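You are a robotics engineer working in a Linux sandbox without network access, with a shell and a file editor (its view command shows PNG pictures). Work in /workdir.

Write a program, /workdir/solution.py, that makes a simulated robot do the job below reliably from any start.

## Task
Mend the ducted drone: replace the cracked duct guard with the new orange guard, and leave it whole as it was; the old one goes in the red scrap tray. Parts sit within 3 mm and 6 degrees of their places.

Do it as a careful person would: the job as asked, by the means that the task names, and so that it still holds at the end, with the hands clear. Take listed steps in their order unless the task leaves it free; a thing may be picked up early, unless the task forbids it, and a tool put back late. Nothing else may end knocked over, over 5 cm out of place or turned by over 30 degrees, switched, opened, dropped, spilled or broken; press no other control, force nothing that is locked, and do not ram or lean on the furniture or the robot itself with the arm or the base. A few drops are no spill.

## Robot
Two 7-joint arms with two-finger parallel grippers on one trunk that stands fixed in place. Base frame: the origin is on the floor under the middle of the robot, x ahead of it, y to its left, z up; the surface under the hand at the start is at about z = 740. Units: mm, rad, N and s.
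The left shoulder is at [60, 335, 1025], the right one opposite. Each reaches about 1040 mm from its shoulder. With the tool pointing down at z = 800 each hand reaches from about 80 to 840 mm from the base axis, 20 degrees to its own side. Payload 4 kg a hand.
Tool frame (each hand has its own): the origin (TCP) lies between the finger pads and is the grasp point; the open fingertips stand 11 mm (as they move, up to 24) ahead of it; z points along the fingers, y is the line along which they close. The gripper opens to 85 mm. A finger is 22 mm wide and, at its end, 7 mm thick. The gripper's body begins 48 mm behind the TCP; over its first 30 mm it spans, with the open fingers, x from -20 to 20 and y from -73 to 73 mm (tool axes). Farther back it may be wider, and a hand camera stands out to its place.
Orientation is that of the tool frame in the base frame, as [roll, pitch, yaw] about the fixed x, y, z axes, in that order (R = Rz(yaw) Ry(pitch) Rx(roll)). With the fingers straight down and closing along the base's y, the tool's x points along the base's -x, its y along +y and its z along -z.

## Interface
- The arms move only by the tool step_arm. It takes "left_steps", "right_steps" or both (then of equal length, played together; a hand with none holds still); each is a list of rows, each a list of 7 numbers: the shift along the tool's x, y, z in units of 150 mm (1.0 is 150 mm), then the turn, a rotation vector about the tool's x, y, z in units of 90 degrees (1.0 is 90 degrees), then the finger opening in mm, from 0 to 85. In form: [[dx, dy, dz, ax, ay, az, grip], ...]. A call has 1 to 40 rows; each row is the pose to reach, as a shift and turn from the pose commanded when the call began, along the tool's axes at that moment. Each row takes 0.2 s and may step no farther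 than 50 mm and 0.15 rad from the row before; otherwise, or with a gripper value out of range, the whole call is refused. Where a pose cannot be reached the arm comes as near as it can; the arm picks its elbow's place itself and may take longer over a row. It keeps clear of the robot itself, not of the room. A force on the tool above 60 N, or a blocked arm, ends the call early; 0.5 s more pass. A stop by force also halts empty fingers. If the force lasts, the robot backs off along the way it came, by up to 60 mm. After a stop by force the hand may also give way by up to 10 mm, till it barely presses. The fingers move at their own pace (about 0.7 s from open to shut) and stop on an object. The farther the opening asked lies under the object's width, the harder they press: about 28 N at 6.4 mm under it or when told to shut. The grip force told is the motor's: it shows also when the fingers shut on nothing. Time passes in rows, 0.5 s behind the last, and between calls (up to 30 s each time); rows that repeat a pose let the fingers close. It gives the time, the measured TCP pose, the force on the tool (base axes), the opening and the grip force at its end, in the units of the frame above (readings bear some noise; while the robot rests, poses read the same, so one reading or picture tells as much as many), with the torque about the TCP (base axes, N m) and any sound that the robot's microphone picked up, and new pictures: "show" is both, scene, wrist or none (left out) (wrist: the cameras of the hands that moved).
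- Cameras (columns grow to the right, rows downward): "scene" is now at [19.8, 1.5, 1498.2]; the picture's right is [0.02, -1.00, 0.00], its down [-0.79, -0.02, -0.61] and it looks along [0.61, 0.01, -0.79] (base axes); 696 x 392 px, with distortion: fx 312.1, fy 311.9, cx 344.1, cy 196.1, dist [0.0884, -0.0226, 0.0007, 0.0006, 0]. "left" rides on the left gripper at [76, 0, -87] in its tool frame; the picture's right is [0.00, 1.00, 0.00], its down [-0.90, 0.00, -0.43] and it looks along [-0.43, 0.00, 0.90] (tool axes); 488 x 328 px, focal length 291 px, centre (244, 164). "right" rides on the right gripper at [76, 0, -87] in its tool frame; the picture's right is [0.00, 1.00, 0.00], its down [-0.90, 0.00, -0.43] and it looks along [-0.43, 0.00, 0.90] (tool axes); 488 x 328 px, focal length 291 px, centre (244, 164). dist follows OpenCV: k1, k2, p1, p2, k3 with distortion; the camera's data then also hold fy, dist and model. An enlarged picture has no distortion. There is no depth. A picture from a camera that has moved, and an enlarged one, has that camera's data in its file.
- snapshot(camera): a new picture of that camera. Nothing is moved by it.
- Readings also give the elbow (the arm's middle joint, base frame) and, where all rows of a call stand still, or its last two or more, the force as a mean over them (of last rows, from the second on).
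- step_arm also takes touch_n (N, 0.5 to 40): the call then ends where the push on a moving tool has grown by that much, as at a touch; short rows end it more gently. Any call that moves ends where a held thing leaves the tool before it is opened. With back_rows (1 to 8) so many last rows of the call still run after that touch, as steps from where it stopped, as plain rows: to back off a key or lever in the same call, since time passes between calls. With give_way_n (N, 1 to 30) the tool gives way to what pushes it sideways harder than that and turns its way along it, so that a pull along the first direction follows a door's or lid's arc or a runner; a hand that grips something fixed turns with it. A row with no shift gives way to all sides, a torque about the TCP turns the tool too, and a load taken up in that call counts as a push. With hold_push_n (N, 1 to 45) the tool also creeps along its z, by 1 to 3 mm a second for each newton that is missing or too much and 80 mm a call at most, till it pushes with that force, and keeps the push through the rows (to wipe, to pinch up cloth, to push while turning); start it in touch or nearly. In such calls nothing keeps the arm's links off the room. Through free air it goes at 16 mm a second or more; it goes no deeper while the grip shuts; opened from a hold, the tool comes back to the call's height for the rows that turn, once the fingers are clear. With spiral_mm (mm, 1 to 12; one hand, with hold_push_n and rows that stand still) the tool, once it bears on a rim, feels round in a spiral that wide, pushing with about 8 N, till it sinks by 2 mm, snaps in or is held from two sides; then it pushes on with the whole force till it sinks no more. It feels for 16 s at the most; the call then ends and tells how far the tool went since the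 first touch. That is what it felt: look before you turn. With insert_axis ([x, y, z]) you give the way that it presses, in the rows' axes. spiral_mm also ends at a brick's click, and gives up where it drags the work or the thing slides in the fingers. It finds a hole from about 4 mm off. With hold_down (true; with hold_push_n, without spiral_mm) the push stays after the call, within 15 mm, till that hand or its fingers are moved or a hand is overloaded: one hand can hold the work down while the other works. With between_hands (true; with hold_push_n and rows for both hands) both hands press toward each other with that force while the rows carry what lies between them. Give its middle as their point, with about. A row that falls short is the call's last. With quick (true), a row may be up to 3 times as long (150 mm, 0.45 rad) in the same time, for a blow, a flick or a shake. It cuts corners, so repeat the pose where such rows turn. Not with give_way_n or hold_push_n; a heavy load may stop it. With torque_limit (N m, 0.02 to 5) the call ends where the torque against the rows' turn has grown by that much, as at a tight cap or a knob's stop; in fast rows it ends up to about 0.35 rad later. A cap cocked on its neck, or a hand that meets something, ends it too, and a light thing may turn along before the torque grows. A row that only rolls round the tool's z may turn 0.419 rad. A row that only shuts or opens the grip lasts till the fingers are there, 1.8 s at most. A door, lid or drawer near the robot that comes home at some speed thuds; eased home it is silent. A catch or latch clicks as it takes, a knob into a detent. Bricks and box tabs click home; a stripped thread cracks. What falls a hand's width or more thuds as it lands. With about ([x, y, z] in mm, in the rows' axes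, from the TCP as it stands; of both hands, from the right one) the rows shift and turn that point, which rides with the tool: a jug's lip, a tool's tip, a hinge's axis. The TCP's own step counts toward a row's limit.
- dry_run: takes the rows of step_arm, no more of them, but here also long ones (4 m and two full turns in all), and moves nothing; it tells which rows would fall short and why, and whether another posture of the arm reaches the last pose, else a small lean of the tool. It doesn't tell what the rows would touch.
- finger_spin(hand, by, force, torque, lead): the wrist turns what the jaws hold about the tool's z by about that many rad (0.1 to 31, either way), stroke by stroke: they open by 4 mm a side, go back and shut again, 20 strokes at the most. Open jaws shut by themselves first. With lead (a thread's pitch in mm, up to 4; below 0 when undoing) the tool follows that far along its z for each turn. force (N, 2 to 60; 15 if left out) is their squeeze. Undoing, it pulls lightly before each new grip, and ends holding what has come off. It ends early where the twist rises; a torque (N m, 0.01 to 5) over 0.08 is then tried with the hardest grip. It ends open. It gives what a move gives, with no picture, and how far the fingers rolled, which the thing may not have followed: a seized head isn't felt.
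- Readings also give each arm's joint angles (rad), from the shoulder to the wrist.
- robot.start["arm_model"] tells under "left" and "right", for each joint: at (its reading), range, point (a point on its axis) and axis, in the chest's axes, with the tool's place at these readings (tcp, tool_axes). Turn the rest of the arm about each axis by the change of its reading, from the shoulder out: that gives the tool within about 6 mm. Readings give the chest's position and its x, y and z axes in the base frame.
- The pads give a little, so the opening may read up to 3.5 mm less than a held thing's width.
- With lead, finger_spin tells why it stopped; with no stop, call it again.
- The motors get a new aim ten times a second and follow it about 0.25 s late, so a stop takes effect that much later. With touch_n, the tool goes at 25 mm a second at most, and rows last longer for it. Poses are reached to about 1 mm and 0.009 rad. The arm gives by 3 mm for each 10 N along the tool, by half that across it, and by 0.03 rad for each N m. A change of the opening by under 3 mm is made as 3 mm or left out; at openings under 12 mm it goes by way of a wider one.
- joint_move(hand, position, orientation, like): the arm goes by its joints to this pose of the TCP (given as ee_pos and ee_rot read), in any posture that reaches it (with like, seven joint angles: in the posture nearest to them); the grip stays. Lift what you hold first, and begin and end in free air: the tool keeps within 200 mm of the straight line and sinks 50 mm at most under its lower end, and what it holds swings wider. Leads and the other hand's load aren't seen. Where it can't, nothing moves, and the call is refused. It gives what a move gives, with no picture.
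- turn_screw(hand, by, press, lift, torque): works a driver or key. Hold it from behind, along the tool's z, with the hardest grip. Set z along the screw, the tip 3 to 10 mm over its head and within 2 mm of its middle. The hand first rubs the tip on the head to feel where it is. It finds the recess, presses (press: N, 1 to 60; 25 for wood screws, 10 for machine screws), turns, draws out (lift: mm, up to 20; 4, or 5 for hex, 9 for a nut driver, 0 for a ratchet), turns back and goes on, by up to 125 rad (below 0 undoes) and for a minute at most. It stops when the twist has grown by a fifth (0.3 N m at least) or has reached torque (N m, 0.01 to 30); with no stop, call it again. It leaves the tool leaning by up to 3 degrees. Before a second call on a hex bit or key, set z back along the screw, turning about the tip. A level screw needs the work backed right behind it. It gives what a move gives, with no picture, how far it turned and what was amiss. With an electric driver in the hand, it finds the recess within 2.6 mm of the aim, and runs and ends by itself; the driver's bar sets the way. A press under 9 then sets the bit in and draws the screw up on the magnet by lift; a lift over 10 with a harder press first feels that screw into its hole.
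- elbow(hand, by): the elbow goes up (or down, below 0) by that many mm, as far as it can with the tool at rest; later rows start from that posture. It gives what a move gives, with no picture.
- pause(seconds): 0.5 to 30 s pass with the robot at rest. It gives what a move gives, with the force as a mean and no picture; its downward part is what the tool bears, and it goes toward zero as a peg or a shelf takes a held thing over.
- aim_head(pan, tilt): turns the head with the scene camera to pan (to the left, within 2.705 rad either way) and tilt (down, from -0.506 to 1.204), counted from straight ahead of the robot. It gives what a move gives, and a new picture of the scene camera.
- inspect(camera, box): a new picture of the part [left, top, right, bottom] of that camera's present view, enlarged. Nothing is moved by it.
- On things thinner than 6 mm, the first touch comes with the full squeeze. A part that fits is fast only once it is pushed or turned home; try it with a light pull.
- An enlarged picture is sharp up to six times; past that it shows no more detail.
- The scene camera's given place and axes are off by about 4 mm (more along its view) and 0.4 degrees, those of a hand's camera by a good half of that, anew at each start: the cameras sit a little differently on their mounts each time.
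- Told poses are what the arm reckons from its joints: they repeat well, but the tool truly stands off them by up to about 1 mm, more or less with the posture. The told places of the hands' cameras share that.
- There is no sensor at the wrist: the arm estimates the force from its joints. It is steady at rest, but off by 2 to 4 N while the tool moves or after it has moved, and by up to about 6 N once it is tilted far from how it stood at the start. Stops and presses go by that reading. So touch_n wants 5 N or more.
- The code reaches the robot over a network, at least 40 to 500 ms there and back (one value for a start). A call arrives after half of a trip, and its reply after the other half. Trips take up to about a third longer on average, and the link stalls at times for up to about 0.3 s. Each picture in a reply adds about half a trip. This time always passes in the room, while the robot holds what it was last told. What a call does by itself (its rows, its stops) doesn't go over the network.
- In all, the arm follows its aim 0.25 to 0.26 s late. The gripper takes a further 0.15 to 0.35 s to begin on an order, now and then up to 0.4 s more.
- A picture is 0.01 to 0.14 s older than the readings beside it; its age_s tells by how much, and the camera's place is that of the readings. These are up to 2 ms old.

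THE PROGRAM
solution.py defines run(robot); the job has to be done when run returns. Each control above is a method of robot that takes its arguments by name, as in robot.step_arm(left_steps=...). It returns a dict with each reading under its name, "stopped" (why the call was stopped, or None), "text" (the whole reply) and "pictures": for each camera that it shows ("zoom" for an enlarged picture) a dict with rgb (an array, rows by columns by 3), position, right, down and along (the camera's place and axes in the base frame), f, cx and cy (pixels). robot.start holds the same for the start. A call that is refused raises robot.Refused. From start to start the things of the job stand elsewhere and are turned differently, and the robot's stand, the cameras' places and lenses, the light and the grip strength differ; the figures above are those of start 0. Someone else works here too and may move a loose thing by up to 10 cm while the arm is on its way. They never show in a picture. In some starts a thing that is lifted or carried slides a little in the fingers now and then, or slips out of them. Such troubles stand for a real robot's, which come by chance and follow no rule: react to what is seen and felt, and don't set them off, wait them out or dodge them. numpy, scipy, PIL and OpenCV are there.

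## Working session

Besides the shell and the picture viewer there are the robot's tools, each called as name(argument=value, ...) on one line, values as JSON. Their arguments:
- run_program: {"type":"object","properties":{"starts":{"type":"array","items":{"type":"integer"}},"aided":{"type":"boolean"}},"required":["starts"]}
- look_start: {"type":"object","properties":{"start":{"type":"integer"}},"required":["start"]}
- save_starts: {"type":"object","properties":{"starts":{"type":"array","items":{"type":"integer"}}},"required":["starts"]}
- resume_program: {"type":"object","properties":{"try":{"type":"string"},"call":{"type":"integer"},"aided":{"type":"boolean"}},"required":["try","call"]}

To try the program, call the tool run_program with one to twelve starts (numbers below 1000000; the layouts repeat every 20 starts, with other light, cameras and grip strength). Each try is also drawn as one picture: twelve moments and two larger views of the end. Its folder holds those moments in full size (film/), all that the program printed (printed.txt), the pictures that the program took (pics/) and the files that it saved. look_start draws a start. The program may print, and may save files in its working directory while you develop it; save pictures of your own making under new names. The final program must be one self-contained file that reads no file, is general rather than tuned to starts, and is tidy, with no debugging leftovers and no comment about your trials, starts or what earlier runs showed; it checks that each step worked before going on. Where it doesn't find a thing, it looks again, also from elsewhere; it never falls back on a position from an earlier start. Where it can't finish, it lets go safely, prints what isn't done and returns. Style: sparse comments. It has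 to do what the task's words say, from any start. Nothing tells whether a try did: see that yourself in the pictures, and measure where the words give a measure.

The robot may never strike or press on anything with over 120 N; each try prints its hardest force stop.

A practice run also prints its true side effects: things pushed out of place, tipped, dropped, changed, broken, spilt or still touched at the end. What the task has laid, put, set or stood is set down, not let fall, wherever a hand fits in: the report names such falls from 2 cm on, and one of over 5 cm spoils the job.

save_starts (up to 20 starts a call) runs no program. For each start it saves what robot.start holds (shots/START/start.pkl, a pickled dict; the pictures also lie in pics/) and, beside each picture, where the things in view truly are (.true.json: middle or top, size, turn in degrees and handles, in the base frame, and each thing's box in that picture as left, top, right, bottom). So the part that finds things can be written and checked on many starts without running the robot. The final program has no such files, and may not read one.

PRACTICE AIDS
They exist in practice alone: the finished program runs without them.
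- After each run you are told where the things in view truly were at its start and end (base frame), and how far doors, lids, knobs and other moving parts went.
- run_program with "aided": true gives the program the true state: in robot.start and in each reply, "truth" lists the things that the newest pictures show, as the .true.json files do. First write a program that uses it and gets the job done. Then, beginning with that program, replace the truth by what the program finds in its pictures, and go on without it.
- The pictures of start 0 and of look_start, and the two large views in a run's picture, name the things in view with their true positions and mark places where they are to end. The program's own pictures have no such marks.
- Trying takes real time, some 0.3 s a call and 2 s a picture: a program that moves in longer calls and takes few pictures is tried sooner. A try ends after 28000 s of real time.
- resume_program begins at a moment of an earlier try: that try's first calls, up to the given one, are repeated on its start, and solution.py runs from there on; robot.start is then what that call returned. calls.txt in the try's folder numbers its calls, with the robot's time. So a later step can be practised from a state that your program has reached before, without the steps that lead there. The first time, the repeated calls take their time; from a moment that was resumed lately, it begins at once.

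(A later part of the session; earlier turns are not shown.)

```bash
cd /workdir; for s in 4 3; do grep -E "TRIAL" runs/017_start$s/log.txt | cut -c1-200; grep -o "stopped in row.*" runs/017_start$s/log.txt | cut -c18-120| sed 's/^[^:]*: //' | sort | uniq -c; done
```

```text
TRIAL canopy (1.6, 0) first False [2.0, 0.1, 6.8] then True [0.05, 0.48, 1.84] angle 1.1 slide [0.1, 0.2, -0.4] 
TRIAL canopy (0, 1.6) first True [-0.2, 0.8, 1.8] then True [-0.14, 0.51, 2.16] angle 2.1 slide [-0.2, -0.5, 0.0] 
TRIAL canopy (-1.6, 0) first False [-1.7, -0.4, 7.1] then True [-0.5, 0.29, 1.72] angle 0.5 slide [0.1, 0.1, 0.3] 
TRIAL canopy (0, -1.6) first False [0.2, -0.4, 5.6] then True [0.08, -0.59, 1.5] angle 1.0 slide [-0.1, -0.2, 0.3] 
TRIAL canopy (1.8, 1.8) first False [1.8, 2.4, 6.8] then True [-0.08, 0.34, 1.72] angle 0.7 slide [-0.0, -0.2, 0.0] 
TRIAL canopy (-1.8, -1.8) first False [-2.4, -1.6, 6.9] then True [0.1, 0.04, 1.27] angle 0.1 slide [-0.4, 0.0, 0.6] 
TRIAL white propeller (1.6, 0) first False [1.7, 0.1, 6.9] then True [-0.58, 0.44, 2.12] angle 0.7 slide [0.2, 0.2, 0.0] 
TRIAL white propeller (0, 1.6) first False [-0.1, 1.4, 6.9] then True [-0.48, -0.24, 2.33] angle 1.0 slide [-0.2, 0.2, -0.0] 
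TRIAL white propeller (-1.6, 0) first True [-0.8, 0.2, 2.1] then True [-0.79, -0.05, 2.25] angle 0.8 slide [0.0, -0.1, -0.4] 
TRIAL white propeller (0, -1.6) first False [0.2, -1.0, 6.7] then True [-0.49, 0.56, 2.37] angle 1.2 slide [0.1, 0.1, -0.5] 
TRIAL white propeller (1.8, 1.8) first False [2.2, 1.9, 6.8] then True [-1.06, 0.18, 2.38] angle 1.4 slide [0.2, -0.1, -0.2] 
TRIAL white propeller (-1.8, -1.8) first False [-1.8, -1.1, 6.9] then True [-0.61, -0.04, 2.32] angle 0.7 slide [-0.1, -0.2, 0.0] 
TRIAL green propeller (1.6, 0) first False [1.5, -0.3, 6.3] then True [0.01, -0.15, 1.64] angle 0.3 slide [-0.4, 0.2, -0.3] 
TRIAL green propeller (0, 1.6) first False [0.2, 2.0, 6.2] then True [-0.49, 0.07, 1.63] angle 0.3 slide [-0.2, -0.1, 0.2] 
TRIAL green propeller (-1.6, 0) first True [-1.2, -0.3, 3.2] then True [-1.8, -2.07, 1.9] angle 0.6 slide [0.2, -0.4, 0.2] 
TRIAL green propeller (0, -1.6) first True [-0.3, -0.5, 2.3] then True [0.07, -0.19, 1.6] angle 0.5 slide [0.2, 0.2, 0.2] 
TRIAL green propeller (1.8, 1.8) first False [1.2, 2.0, 6.4] then True [-0.15, 0.14, 1.75] angle 0.7 slide [-0.2, -0.1, -0.1] 
TRIAL green propeller (-1.8, -1.8) first False [-1.7, -1.6, 6.6] then True [-0.71, -0.38, 0.53] angle 0.4 slide [-0.0, -0.0, 0.1] heard: snap
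     36 it sank and bears again, or is held from two sides; the commanded pose is now the measure
      8 the force on the tool changed by as much as was asked; the commanded pose now lies on the
TRIAL canopy (1.6, 0) first True [0.8, -0.2, 2.4] then True [0.11, -0.39, 0.12] angle 1.3 slide [0.3, 0.0, 0.1] 
TRIAL canopy (0, 1.6) first True [0.2, 0.2, 4.3] then True [0.7, 0.21, -0.02] angle 0.5 slide [0.2, 0.2, 0.3] 
TRIAL canopy (-1.6, 0) first False [-1.9, -0.2, 6.9] then True [-0.28, 0.22, 1.52] angle 0.4 slide [-0.1, 0.2, 0.0] 
TRIAL canopy (0, -1.6) first False [-0.4, -1.8, 6.7] then True [0.42, -0.42, 1.52] angle 0.8 slide [-0.2, -0.3, -0.1] 
TRIAL canopy (1.8, 1.8) first False [1.4, 1.9, 6.2] then True [0.23, 0.2, 0.58] angle 1.4 slide [-0.1, -0.2, 0.8] 
TRIAL canopy (-1.8, -1.8) first False [-2.4, -2.2, 6.8] then True [0.35, 0.42, 0.6] angle 1.1 slide [-0.1, 0.4, 0.9] 
TRIAL white propeller (1.6, 0) first False [1.5, -0.3, 6.8] then True [0.09, 0.01, 2.15] angle 0.6 slide [-0.3, 0.1, -0.1] 
TRIAL white propeller (0, 1.6) first False [-0.4, 1.3, 6.8] then True [-0.23, -0.53, 2.31] angle 1.0 slide [-0.3, 0.1, 0.0] 
TRIAL white propeller (-1.6, 0) first True [-0.4, -0.4, 2.3] then True [-0.12, -0.84, 1.6] angle 1.3 slide [0.1, -0.1, -0.2] 
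TRIAL white propeller (0, -1.6) first False [0.7, -1.7, 7.3] then True [0.19, 0.38, 2.55] angle 0.1 slide [0.2, -0.1, -0.2] 
TRIAL white propeller (1.8, 1.8) first False [2.2, 1.4, 7.5] then True [-0.28, 0.28, 2.46] angle 2.4 slide [0.2, 0.2, -1.1] 
TRIAL white propeller (-1.8, -1.8) first False [-2.6, -1.6, 7.0] then True [-0.44, -0.22, 2.5] angle 0.2 slide [-0.0, -0.3, -0.4] 
TRIAL green propeller (1.6, 0) first False [2.0, -0.1, 6.5] then True [-0.34, -0.38, 2.68] angle 1.3 slide [0.1, -0.5, -0.7] 
TRIAL green propeller (0, 1.6) first False [-0.1, 1.4, 6.4] then True [-0.97, -0.05, 1.78] angle 0.4 slide [0.0, 0.2, -0.2] 
TRIAL green propeller (-1.6, 0) first True [-1.4, -0.2, 2.7] then True [-0.94, -0.45, 1.88] angle 1.1 slide [-1.0, 0.6, -0.2] 
TRIAL green propeller (0, -1.6) first False [-0.1, -1.3, 6.5] then True [-0.25, 0.3, 1.69] angle 0.6 slide [-0.0, -0.0, -0.1] 
TRIAL green propeller (1.8, 1.8) first False [1.7, 1.3, 6.2] then True [-0.12, -0.28, 1.72] angle 0.7 slide [-0.2, 0.0, -0.0] 
TRIAL green propeller (-1.8, -1.8) first False [-1.4, -2.1, 6.1] then True [-1.03, 0.21, 1.83] angle 1.1 slide [0.3, 0.2, -0.1] 
     30 it sank and bears again, or is held from two sides; the commanded pose is now the measured
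      7 the force on the tool changed by as much as was asked; the commanded pose now lies on the 
```

```bash
cd /workdir && cat dev/mk.sh && wc -l dev/src/*.py && cat dev/src/a_vision.py
```

```text
#!/bin/bash
# mk.sh        -> debug build;  mk.sh final -> clean build;  mk.sh x file -> debug build + experiment
cd /workdir
cat dev/src/a_vision.py dev/src/b_arm.py dev/src/c_job.py > solution.py
if [ "$1" != final ]; then cat dev/src/z_debug.py >> solution.py; fi
if [ "$1" = x ]; then cat $2 >> solution.py; fi
python -m py_compile solution.py && wc -l solution.py
  465 dev/src/a_vision.py
  156 dev/src/b_arm.py
  360 dev/src/c_job.py
   82 dev/src/z_debug.py
 1063 total
"""Mend the ducted drone: swap its cracked duct guard for the new orange one.

Every thing is found by fitting the edges of its shape to the pictures.
Units are mm, N and degrees; poses are 4x4 matrices in the base frame.
"""
import itertools
from collections import namedtuple

import cv2
import numpy as np
from numpy.linalg import inv, norm
from scipy.spatial.transform import Rotation

TABLE_Z = 740.0
BOARD_Z = 748.0
FRAME_Z = 781.0
TRAY_FLOOR = 4.0
DUCTS = [(-45, -45), (-45, 45), (45, -45), (45, 45)]
COLOURS = {
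    "orange": (0.60, 0.31, 0.09),
    "red": (0.66, 0.18, 0.16),
    "green": (0.19, 0.55, 0.26),
    "blue": (0.14, 0.33, 0.53),
    "plain": (0.33, 0.33, 0.34),
}


# ---------------------------------------------------------------- poses

def poses(rows):
    """Poses from rows of x, y, z, roll, pitch, yaw."""
    rows = np.atleast_2d(np.asarray(rows, float))
    result = np.tile(np.eye(4), (len(rows), 1, 1))
    result[:, :3, :3] = Rotation.from_euler("xyz", rows[:, 3:], degrees=True).as_matrix()
    result[:, :3, 3] = rows[:, :3]
    return result


def pose(x=0, y=0, z=0, roll=0, pitch=0, yaw=0):
    return poses([x, y, z, roll, pitch, yaw])[0]


def apply(at, points):
    return np.asarray(points, float) @ at[:3, :3].T + at[:3, 3]


def raised(at, height):
    return pose(z=height) @ at


def yaw_of(at):
    return np.degrees(np.arctan2(at[1, 0], at[0, 0]))


def tilt_of(at):
    return np.degrees(np.arccos(np.clip(at[2, 2], -1, 1)))


def level(at):
    return pose(*at[:3, 3], yaw=yaw_of(at))


def gap(a, b):
    return norm(a[:3, 3] - b[:3, 3])


def twist(a, b):
    return Rotation.from_matrix(a[:3, :3].T @ b[:3, :3]).as_rotvec()


def angle(a, b):
    return np.degrees(norm(twist(a, b)))


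def between(a, b, share):
    result = pose(*(a[:3, 3] + share * (b[:3, 3] - a[:3, 3])))
    result[:3, :3] = (Rotation.from_matrix(a[:3, :3]) * Rotation.from_rotvec(share * twist(a, b))).as_matrix()
    return result


def wrap(turn, period):
    return (turn + period / 2) % period - period / 2


# ---------------------------------------------------------------- shapes

def sampled(corners):
    """Points about 1 mm apart along a polyline, each followed by its direction."""
    corners = np.asarray(corners, float)
    rows = []
    for a, b in zip(corners, corners[1:]):
        count = max(1, round(norm(b - a)))
        rows += [[*(a + (b - a) * (k + 0.5) / count), *((b - a) / norm(b - a))] for k in range(count)]
    return np.array(rows)


class Shape:
    """The creases and round sides of a thing, and the solids that may hide them."""

    def __init__(self, colour=None, period=360, sure=0.45):
        self.colour, self.period, self.sure = colour, period, sure
        self.creases = np.zeros((0, 6))
        self.skin = np.zeros((0, 3))
        self.rods, self.tubes, self.boxes = [], [], []

    @property
    def radius(self):
        return norm(self.creases[:, :2], axis=1).max()

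    def path(self, corners, at=np.eye(4)):
        self.creases = np.vstack([self.creases, sampled(apply(at, corners))])

    def ring(self, radius, z, at=np.eye(4)):
        angles = np.linspace(0, 2 * np.pi, round(2 * np.pi * radius) + 1)
        self.path(np.c_[radius * np.cos(angles), radius * np.sin(angles), np.full(len(angles), z)], at)

    def tube(self, inner, outer, low, high, at=np.eye(4)):
        self.tubes.append((inv(at), inner, outer, low, high))

    def rod(self, radius, low, high, at=np.eye(4), bore=0):
        self.rods.append((at, radius, low, high))
        self.tube(bore, radius, low, high, at)

    def box(self, low, high, at=np.eye(4)):
        self.boxes.append((inv(at), np.array(low, float), np.array(high, float)))

    def lathe(self, profile, at=np.eye(4), bore=0):
        for radius, z in profile + ([(bore, profile[0][1]), (bore, profile[-1][1])] if bore else []):
            self.ring(radius, z, at)
        for (r0, z0), (r1, z1) in zip(profile, profile[1:]):
            if r0 == r1:
                self.rod(r0, z0, z1, at, bore)
            elif z1 > z0:
                self.tube(bore, min(r0, r1), z0, z1, at)

    def paint(self, points, at=np.eye(4)):
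        self.skin = np.vstack([self.skin, apply(at, points)])

    def edges(self, eye):
        rows = [self.creases]
        for at, radius, low, high in self.rods:
            x, y, _ = apply(inv(at), eye)
            if np.hypot(x, y) > radius:
                for bearing in np.arctan2(y, x) + np.array([1, -1]) * np.arccos(radius / np.hypot(x, y)):
                    side = radius * np.cos(bearing), radius * np.sin(bearing)
                    rows.append(sampled(apply(at, [(*side, low), (*side, high)])))
        return np.vstack(rows)

    def hides(self, points, eye, slack=0.15):
        """Which of the points the eye cannot see."""
        hidden = np.zeros(len(points), bool)
        for to_local, inner, outer, low, high in self.tubes:
            start = apply(to_local, points)
            ray = apply(to_local, eye) - start + 1e-9
            enter, leave = np.sort((np.array([[low + slack], [high - slack]]) - start[:, 2]) / ray[:, 2], axis=0)
            enter, leave = np.maximum(enter, 0), np.minimum(leave, 1)
            start, ray = start[:, :2], ray[:, :2]
            closest = np.clip(-(start * ray).sum(1) / (ray * ray).sum(1), enter, leave)
            first, nearest, last = (norm(start + ray * t[:, None], axis=1) for t in (enter, closest, leave))
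            hidden |= (enter < leave) & (nearest < outer - slack) & (np.maximum(first, last) > inner + slack)
        for to_local, low, high in self.boxes:
            start = apply(to_local, points)
            ray = apply(to_local, eye) - start + 1e-9
            enter, leave = np.sort([(low + slack - start) / ray, (high - slack - start) / ray], axis=0)
            hidden |= np.maximum(enter.max(1), 0) < np.minimum(leave.min(1), 1)
        return hidden


def frame_shape():
    shape = Shape(period=90, sure=0.33)
    shape.lathe([(15, 0), (15, 18), (13.5, 20.1), (5, 20.1), (5, 26), (4, 27)])
    for x, y in DUCTS:
        at = pose(x, y, yaw=np.degrees(np.arctan2(-y, -x)))
        shape.lathe([(8, 0), (8, 12.5), (6.6, 14)], at)
        shape.rod(1.2, 14, 19.5, at)
        shape.ring(13, 0, at)
        for side in (4.5, -4.5):
            shape.path([(14, side, 0), (36, side, 0)], at)
    return shape


def guard_shape(colour):
    shape = Shape(colour, period=90, sure=0.38)
    shape.ring(16.4, 20)
    shape.tube(16.4, 30, 17.5, 20)
    for x, y in DUCTS:
        at = pose(x, y, yaw=np.degrees(np.arctan2(-y, -x)))
        shape.lathe([(36.9, 0), (36.9, 24)], at, bore=33.9)
        shape.lathe([(12, 0), (12, 4)], at, bore=8.6)
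        for spoke in (at, at @ pose(yaw=120), at @ pose(yaw=240)):
            shape.box((12, -1.6, 0), (34, 1.6, 3.6), spoke)
            shape.paint([(35.4, 0, 24), (-35.4, 0, 24)], spoke)
            for side in (1.6, -1.6):
                shape.path([(13, side, 3.6), (33, side, 3.6)], spoke)
    for web in poses([(0, 0, 0, 0, 0, yaw) for yaw in range(0, 360, 90)]):
        shape.box((20, -10, 17.5), (54, 10, 20), web)
        shape.paint([(x, 0, 20) for x in range(22, 52, 5)], web)
    return shape


def propeller_shape(colour):
    shape = Shape(colour, period=120)
    shape.lathe([(6, 0), (6, 14), (4, 16)])
    pitch = 1 if colour == "green" else -1
    stations = [(5, 3.08, 1.88), (11.8, 5.5, 2.84), (21.6, 6.08, 2.3), (28.3, 4.45, 1.3), (31.7, 1.47, 0.35)]
    outline = [(r, side * width, 3 + side * pitch * rise)
               for side in (1, -1) for r, width, rise in stations[::side]]
    for blade in (pose(), pose(yaw=120), pose(yaw=240)):
        shape.path(outline, blade)
        shape.tube(0, 6, -0.3, 0.3, blade @ pose(17, 0, 3, roll=23 * pitch) @ np.diag([2.3, 1, 1, 1]))
        shape.paint([(r, side, 4.5) for r in (13, 18, 23) for side in (-1.5, 1.5)], blade)
    return shape


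def canopy_shape():
    """Its lens looks along -x."""
    shape = Shape("blue")
    shape.lathe([(23, 0), (23, 2.7)])
    shape.lathe([(6, 15), (6, 20.8)], pose(z=19, pitch=-90))
    for at, (a, b, length) in ((pose(z=18), (11, 11, 6)),
                               (pose(z=18, roll=90), (11, 6, 11)),
                               (pose(z=18, pitch=90), (6, 11, 11))):
        shape.box((-a, -b, -length - 4), (a, b, length + 4), at)
        for x, y in itertools.product((a, -a), (b, -b)):
            shape.rod(4, -length, length, at @ pose(x, y))
    shape.paint([(x, y, 28) for x in (-8, 0, 8) for y in (-8, 0, 8)])
    return shape


def tray_shape():
    shape = Shape("red", period=90, sure=0.6)
    for side in poses([(0, 0, 0, 0, 0, yaw) for yaw in range(0, 360, 90)]):
        shape.box((103, -106, 0), (107.7, 106, 21.3), side)
        shape.path([(107.7, -98, 21.3), (107.7, 98, 21.3)], side)
        shape.path([(103, -96, 21.3), (103, 96, 21.3)], side)
        shape.paint([(94, y, 5) for y in range(-90, 91, 30)], side)
    return shape


def fingertip(opening):
    """How far the fingertips stand ahead of the TCP."""
    return np.interp(opening, (12, 26, 50, 60, 70, 85), (24.2, 23.7, 20.7, 18.6, 15.9, 10.5))


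def gripper_shape(opening):
    """In the tool frame; the creases are those of the pads' faces toward the camera."""
    shape = Shape()
    tip, face = fingertip(opening), opening / 2 + 0.1
    for side in (np.eye(4), np.diag([1.0, -1, 1, 1])):
        shape.path([(11, face + 6.6, tip - 10), (11, face + 6.6, tip - 35)], side)
        shape.path([(11, face + 1.6, tip - 6), (11, face + 1.6, tip - 35)], side)
        shape.path([(11, face + 0.7, tip - 2.2), (11, face + 6.1, tip - 2.2)], side)
        shape.path([(11, face + 2.1, tip - 36.2), (11, face + 5.1, tip - 36.2)], side)
        shape.box((-11, face, tip - 38), (11, face + 6.6, tip - 1), side)
        shape.box((-9, face + 5, tip - 45), (9, face + 15, tip - 8), side)
        shape.box((-13, face + 1, tip - 90), (13, 75, tip - 41), side)
    return shape


class Body:
    def __init__(self, name, shape, at):
        self.name, self.shape, self.pose = name, shape, at

    def turn_near(self, yaw):
        """Takes, of the poses that look alike, the one whose yaw is nearest to this."""
        now = yaw_of(self.pose)
        self.pose = self.pose @ pose(yaw=yaw + wrap(now - yaw, self.shape.period) - now)


# ---------------------------------------------------------------- pictures

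def camera_of(picture):
    camera = pose(*picture["position"])
    axes = np.array([picture[key] for key in ("right", "down", "along")]).T
    camera[:3, :3] = Rotation.from_matrix(axes).as_matrix()
    return camera


def lookup(image, uv, method=cv2.INTER_LINEAR):
    return cv2.remap(image, np.asarray(uv, np.float32), None, method)


class View:
    def __init__(self, picture, mount=np.eye(4)):
        camera = camera_of(picture) @ mount
        self.eye, self.to_camera = camera[:3, 3], inv(camera)
        self.focal = picture["f"]
        self.centre = np.array([picture["cx"], picture["cy"]]) - 0.5
        self.rgb = cv2.GaussianBlur(picture["rgb"].astype(np.float32), (0, 0), 1.0)
        tone = (self.rgb + 8) ** 0.6
        gx, gy = cv2.Scharr(tone, -1, 1, 0) / 32, cv2.Scharr(tone, -1, 0, 1) / 32
        xx, xy, yy = (gx * gx).sum(2), (gx * gy).sum(2), (gy * gy).sum(2)
        # Edge direction as a doubled angle, so that it ignores which side is the brighter.
        self.slopes = np.dstack([xx - yy, 2 * xy, xx + yy])
        self.grain = max(0.12 ** 2, 6 * np.percentile(xx + yy, 30))
        self.directions = self.slopes[..., :2] / (self.slopes[..., 2:] + 2 * self.grain)

    def scale(self, point):
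        return self.focal / apply(self.to_camera, point)[2]

    def project(self, points):
        local = apply(self.to_camera, points)
        return local[..., :2] / np.maximum(local[..., 2:], 1) * self.focal + self.centre

    def covers(self, points):
        uv = self.project(points)
        return ((uv > 3) & (uv < np.array(self.rgb.shape[1::-1]) - 4)).all(-1)

    def sees(self, points, placed):
        seen = self.covers(points)
        for shape, at in placed:
            back = inv(at)
            seen[seen] = ~shape.hides(apply(back, points[seen]), apply(back, self.eye))
        return seen

    def outline(self, group, others, most):
        """The visible edge points of the placed shapes and their directions."""
        rows = []
        for shape, at in group:
            edges = shape.edges(apply(inv(at), self.eye))
            rows.append(np.c_[apply(at, edges[:, :3]), edges[:, 3:] @ at[:3, :3].T])
        rows = np.vstack(rows)
        rows = rows[self.covers(rows[:, :3])]
        rows = rows[::len(rows) // (2 * most) + 1]
        rows = rows[self.sees(rows[:, :3], group + others)]
        return rows[:, :3], rows[:, 3:]

    def scores(self, points, directions, moves, blur):
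        """How well the edges run along those of the picture after each move."""
        field = cv2.GaussianBlur(self.directions, (0, 0), max(blur, 0.5))
        points = np.c_[points, np.ones(len(points))].T.astype(np.float32)
        directions = directions.T.astype(np.float32)
        result = []
        for k in range(0, len(moves), 1000):
            seen = (self.to_camera @ moves[k:k + 1000]).astype(np.float32)
            x, y, z = (seen[:, axis] @ points for axis in range(3))
            dx, dy, dz = (seen[:, axis, :3] @ directions for axis in range(3))
            x, y = x / z, y / z
            dx, dy = dx - x * dz, dy - y * dz
            found = lookup(field, np.dstack([x * self.focal + self.centre[0], y * self.focal + self.centre[1]]))
            along = (found[..., 0] * (dy * dy - dx * dx) - found[..., 1] * 2 * dx * dy) / (dx * dx + dy * dy + 1e-9)
            result.append(along.mean(1))
        return np.concatenate(result)

    def snap(self, points, directions, reach):
        """For each point: the edge's normal in the picture, the way to the nearest such edge, its weight."""
        uv = self.project(points)
        along = self.project(points + 0.1 * directions) - uv
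        normals = along[:, ::-1] * (-1, 1) / (norm(along, axis=1)[:, None] + 1e-9)
        steps = np.arange(-np.ceil(reach) - 1, np.ceil(reach) + 1.1, 0.5)
        found = lookup(self.slopes, uv[:, None] + steps[:, None] * normals[:, None], cv2.INTER_CUBIC)
        nx, ny = normals.T[:, :, None]
        across = found[..., 0] * (nx * nx - ny * ny) + found[..., 1] * 2 * nx * ny
        power = np.sqrt(np.maximum(across + found[..., 2], 0) / 2)
        left, middle, right = power[:, :-2], power[:, 1:-1], power[:, 2:]
        weight = np.where((middle > left) & (middle >= right) & (across > 0.6 * found[..., 2])[:, 1:-1],
                          middle ** 2 / (middle ** 2 + self.grain), 0)
        best = (weight * middle ** 0.25 * np.exp(-(steps[1:-1] / reach) ** 2)).argmax(1)
        left, middle, right, weight = (a[np.arange(len(best)), best] for a in (left, middle, right, weight))
        offsets = steps[best + 1] + 0.25 * (left - right) / np.minimum(left - 2 * middle + right, -1e-9)
        return normals, np.where(weight > 0, offsets, 0), weight

    def colour_share(self, shape, at, others):
        points = apply(at, shape.skin)
        points = points[self.sees(points, [(shape, at)] + others)]
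        if len(points) < 3:
            return 1.0
        rgb = lookup(self.rgb, self.project(points)[None])[0] + 1
        apart = norm(rgb[:, None] / rgb.sum(1)[:, None, None] - np.array(list(COLOURS.values())), axis=2)
        return np.mean(apart.argmin(1) == list(COLOURS).index(shape.colour))


class Match:
    """A rigid move of some bodies, given in the axes of a pivot, that lays their edges on the pictures'."""

    def __init__(self, views, bodies, others, pivot):
        self.views, self.bodies, self.pivot = views, bodies, pivot
        self.others = [(body.shape, body.pose) for body in others if body not in bodies]
        self.scale = views[0].scale(pivot[:3, 3])
        self.step, self.quality = np.zeros(6), 0.0

    def moves(self, steps):
        return self.pivot @ poses(steps) @ inv(self.pivot)

    def placed(self, step):
        move = self.moves(step)[0]
        return [(body.shape, move @ body.pose) for body in self.bodies]

    def search(self, span, sigma, guesses=1):
        """Tries all steps within span, then refines the best ones against a prior of spread sigma."""
        for step in self.scan(np.array(span, float), guesses):
            step, quality = self.refine(step, np.array(sigma, float))
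            if quality > self.quality + 0.01 and not self.on_twin(step):
                self.step, self.quality = step, quality
        return self

    def on_twin(self, step):
        """Whether the step lays the body on another that looks like it."""
        shape, at = self.placed(step)[0]
        spot = self.views[0].project(at[:3, 3])
        return any(norm(self.views[0].project(place[:3, 3]) - spot) < 12 * self.scale for other, place in self.others
                   if shape.colour and (other.colour, other.period) == (shape.colour, shape.period))

    def scan(self, span, guesses):
        view = self.views[0]
        points, directions = view.outline(self.placed(np.zeros(6)), self.others if guesses == 1 else [], 160)
        if len(points) < 12:
            return []
        lever = np.sqrt(np.mean(norm(points - self.pivot[:3, 3], axis=1) ** 2))
        unit = np.repeat([1, np.degrees(1 / lever)], 3)
        finest = max(0.5, 1.2 / self.scale)
        cell = finest
        while np.prod(2 * np.ceil(span / unit / cell) + 1) > 20000 * guesses:
            cell *= 1.1

        def ranked(middle, counts, cell):
            axes = [np.arange(-n, n + 1) for n in counts]
            steps = middle + np.stack(np.meshgrid(*axes), -1).reshape(-1, 6) * unit * cell
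            return steps[np.argsort(-view.scores(points, directions, self.moves(steps), 0.45 * cell * self.scale))]

        rest, found = ranked(np.zeros(6), np.ceil(span / unit / cell), cell), []
        while len(rest) and len(found) < guesses:
            step, size = rest[0], cell
            rest = rest[np.abs((rest - step) / unit).max(1) > 3.5 * cell]
            while size > finest:
                size /= 2
                step = ranked(step, 2 * (span > 0), size)[0]
            found.append(step)
        return found

    def refine(self, step, sigma):
        for reach in (1.5, 1.0, 0.7, 0.5):
            group, slopes, errors, weights = self.placed(step), [], [], []
            nudges = self.moves(step + 0.01 * np.eye(6)) @ inv(self.moves(step)[0])
            for view in self.views:
                points, directions = view.outline(group, self.others, 500)
                if len(points) < 12:
                    return step, 0.0
                scale = view.scale(points.mean(0))
                normals, offsets, weight = view.snap(points, directions, max(reach * scale, 1.2 + reach))
                shifts = np.array([view.project(apply(nudge, points)) for nudge in nudges]) - view.project(points)
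                noise = np.hypot(0.4, 0.1 * scale)
                slopes.append((shifts * normals).sum(2).T / 0.01 / noise)
                errors.append(offsets / noise)
                weights.append(weight)
            slopes, errors, weights = np.vstack(slopes), np.concatenate(errors), np.concatenate(weights)
            change = np.zeros(6)
            for _ in range(6):
                trust = weights / (1 + ((errors - slopes @ change) / (1 + 2 * reach)) ** 2) ** 2
                # Neighbouring points share their errors, so each counts for less than one.
                weighted = 0.2 * slopes.T * trust
                change = np.linalg.solve(weighted @ slopes + np.diag(sigma ** -2), weighted @ errors - step / sigma ** 2)
            step = step + change
        quality = np.mean(weights * (np.abs(errors - slopes @ change) < 1.8))
        painted = [(shape, at) for shape, at in group if shape.colour]
        if painted and self.views[0].colour_share(*painted[0], self.others + group) < 0.4:
            quality = 0.0
        return step, quality

    def accept(self):
        if self.quality < self.bodies[0].shape.sure:
            return False
        for body, (_, at) in zip(self.bodies, self.placed(self.step)):
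            body.pose = at
        return True
```

```bash
cd /workdir && cat dev/src/b_arm.py
```

```text
class Camera:
    def __init__(self, robot, name, picture):
        self.robot, self.name, self.lens = robot, name, picture
        self.pose, self.mount = camera_of(picture), np.eye(4)

    def picture(self, at, radius):
        """A new picture, enlarged to a level square round a place."""
        corners = at[:3, 3] + [(x, y, z) for x in (radius, -radius) for y in (radius, -radius) for z in (0, 20)]
        local = apply(inv(self.pose), corners)
        uv = local[:, :2] / np.maximum(local[:, 2:], 20) * self.lens["f"] + (self.lens["cx"], self.lens["cy"])
        size = np.array(self.lens["rgb"].shape[1::-1])
        low, high = np.clip([uv.min(0), uv.max(0)], 0, size)
        half = size * np.clip(((high - low) / size).max(), 1 / 5, 1) / 2
        middle = np.clip((low + high) / 2, half, size - half)
        box = [int(round(v)) for v in (*(middle - half), *(middle + half))]
        return self.robot.inspect(camera=self.name, box=box)["pictures"]["zoom"]

    def view(self, at, radius):
        return View(self.picture(at, radius), self.mount)


# ---------------------------------------------------------------- arms

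DOWN = pose(roll=180, yaw=180)
WRIST = (0, 0, -310)
WRIST_REACH = 700
ELBOW_UP = [0, 0.15, 0, 1.6, 0, 1.4, 2.4]


class Trouble(Exception):
    """A step did not work."""


class Arm:
    def __init__(self, robot, name):
        self.robot, self.name = robot, name
        self.side = 1 if name == "left" else -1
        self.shoulder = np.array([60, 335 * self.side, 1025])
        self.handy_yaw = 30 * self.side
        self.home = pose(400, 380 * self.side, 1000, yaw=self.handy_yaw) @ DOWN
        self.camera = Camera(robot, name, robot.start["pictures"][name])
        self.camera_seat = inv(self.told_pose(robot.start)) @ self.camera.pose
        self.dither = np.random.default_rng(0)
        self.load, self.hold = None, None
        self.read(robot.start)
        self.aim, self.landings, self.grip = self.hand, 1, min(self.opening, 85.0)

    def told_pose(self, reply):
        return pose(*reply[self.name + "_ee_pos"], *np.degrees(reply[self.name + "_ee_rot"]))

    def read(self, reply):
        self.hand = self.told_pose(reply)
        self.camera.pose = self.hand @ self.camera_seat
        self.opening = reply[self.name + "_opening"]
        self.force = np.array(reply[self.name + "_wrist_force"])
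        self.elbow = np.array(reply[self.name + "_elbow"])
        self.heard = " ".join(line for line in reply["text"].splitlines() if line.startswith("heard"))
        if self.load:
            self.load.pose = self.hand @ self.hold

    @property
    def fingers(self):
        return Body("fingers", gripper_shape(self.opening), self.hand)

    def stretch(self, hand):
        return norm(apply(hand, WRIST) - self.shoulder)

    def carrying(self, at):
        """The hand's pose that brings its load to a pose."""
        return at @ inv(self.hold)

    def prefer(self, at):
        """Of the load's poses that look alike, counts the one as its own that is handiest to bring there."""
        holds = [self.hold @ pose(yaw=turn) for turn in range(0, 360, self.load.shape.period)]
        self.hold = min(holds, key=lambda hold: angle(at @ inv(hold), self.home))
        self.load.pose = self.hand @ self.hold

    def go(self, *goals, grip=None, pace=40.0, wait=0, contact=False, **options):
        """Moves straight through the goals, pace mm a row. False if a touch stopped it."""
        self.grip = self.grip if grip is None else grip
        track = [self.aim]
        for goal in goals or [self.aim]:
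            start = track[-1]
            drop = start[2, 3] - goal[2, 3]
            count = int(max(gap(start, goal) / pace, drop / 15, angle(start, goal) / 7)) + 1
            track += [between(start, goal, (k + 1) / count) for k in range(count)] + [goal]
        track = track[1:-1] + track[-1:] * wait
        for first in range(0, len(track), 40):
            chunk = track[first:first + 40]
            rows = [[*(inv(self.aim) @ at)[:3, 3] / 150, *twist(self.aim, at) / (np.pi / 2), self.grip] for at in chunk]
            reply = self.robot.step_arm(**{self.name + "_steps": np.array(rows).tolist()}, **options)
            self.read(reply)
            self.aim = chunk[-1]
            if reply["stopped"]:
                self.aim, self.landings = self.hand, 1
                if "as was asked" in reply["stopped"] or "spiral_mm" in options:
                    return False
                raise Trouble(f"the {self.name} arm was stopped: {reply['stopped']}")
        if not contact:
            if gap(self.aim, self.hand) > 12 or angle(self.aim, self.hand) > 8:
                self.aim = self.hand
                raise Trouble(f"the {self.name} arm does not reach far enough")
            # Rows count from the commanded pose, round which the hand lands with some scatter.
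            self.landings = 1 if gap(self.aim, self.hand) > 2 else min(self.landings + 1, 6)
            self.aim = between(self.aim, self.hand, 1 / self.landings)
        return True

    def settle(self, goal, within):
        """Goes to the goal, and again with a slight lean till the fingertips land that near to their place."""
        tip = pose(z=fingertip(self.opening) + 5)
        self.go(goal, pace=15)
        for _ in range(6):
            error = (self.hand @ tip - goal @ tip)[:3, 3]
            if norm(error[:2]) < within and abs(error[2]) < 1.5 * within:
                return
            self.go(goal @ tip @ pose(0, 0, 0, *self.dither.uniform(-0.15, 0.15, 2)) @ inv(tip))
        if gap(self.hand, goal) > 2.5:
            raise Trouble(f"the {self.name} hand does not reach its place")

    def press(self, force, **options):
        """Pushes straight down with a steady force."""
        self.go(wait=6, contact=True, hold_push_n=force, insert_axis=(-self.aim[2, :3]).tolist(), **options)
        self.aim, self.landings = self.hand, 1

    def travel(self, goal, floor, grip=None):
        """Rises to the height floor, crosses over and comes down."""
        stops = [goal]
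        if norm((goal - self.aim)[:2, 3]) > 20 or angle(self.aim, goal) > 8:
            stops = [raised(at, floor - at[2, 3]) for at in (self.aim, goal) if at[2, 3] < floor] + stops
        self.go(*stops, grip=grip, pace=25 if self.load else 40)
        if self.side * self.elbow[1] > 450:
            # Keeps the elbow over the table, away from what stands beside it.
            self.read(self.robot.elbow(hand=self.name, by=150))

    def rest(self):
        """Takes the empty hand out of the way, with the elbow up and the wrist unwound."""
        if self.hand[2, 3] < 920:
            self.go(raised(self.aim, 920 - self.aim[2, 3]), contact=True)
        euler = Rotation.from_matrix(self.home[:3, :3]).as_euler("xyz")
        self.read(self.robot.joint_move(hand=self.name, position=self.home[:3, 3].tolist(),
                                        orientation=euler.tolist(), like=ELBOW_UP))
        self.aim, self.landings = self.hand, 1

    def calibrate(self):
        """Corrects the camera's place by where it sees the finger pads."""
        for opening in (50, 26, 70):
            self.go(grip=opening, wait=4)
            picture = self.camera.picture(self.hand @ pose(z=15), opening / 2 + 20)
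            match = Match([View(picture)], [self.fingers], [], self.hand)
            if match.search((7, 7, 7, 0, 0, 0), (4, 4, 4, 0.01, 0.01, 0.01), guesses=3).quality > 0.6:
                camera = camera_of(picture)
                self.camera.mount = inv(camera) @ inv(match.moves(match.step)[0]) @ camera
                return
        raise Trouble(f"the {self.name} camera does not show its fingers")
```

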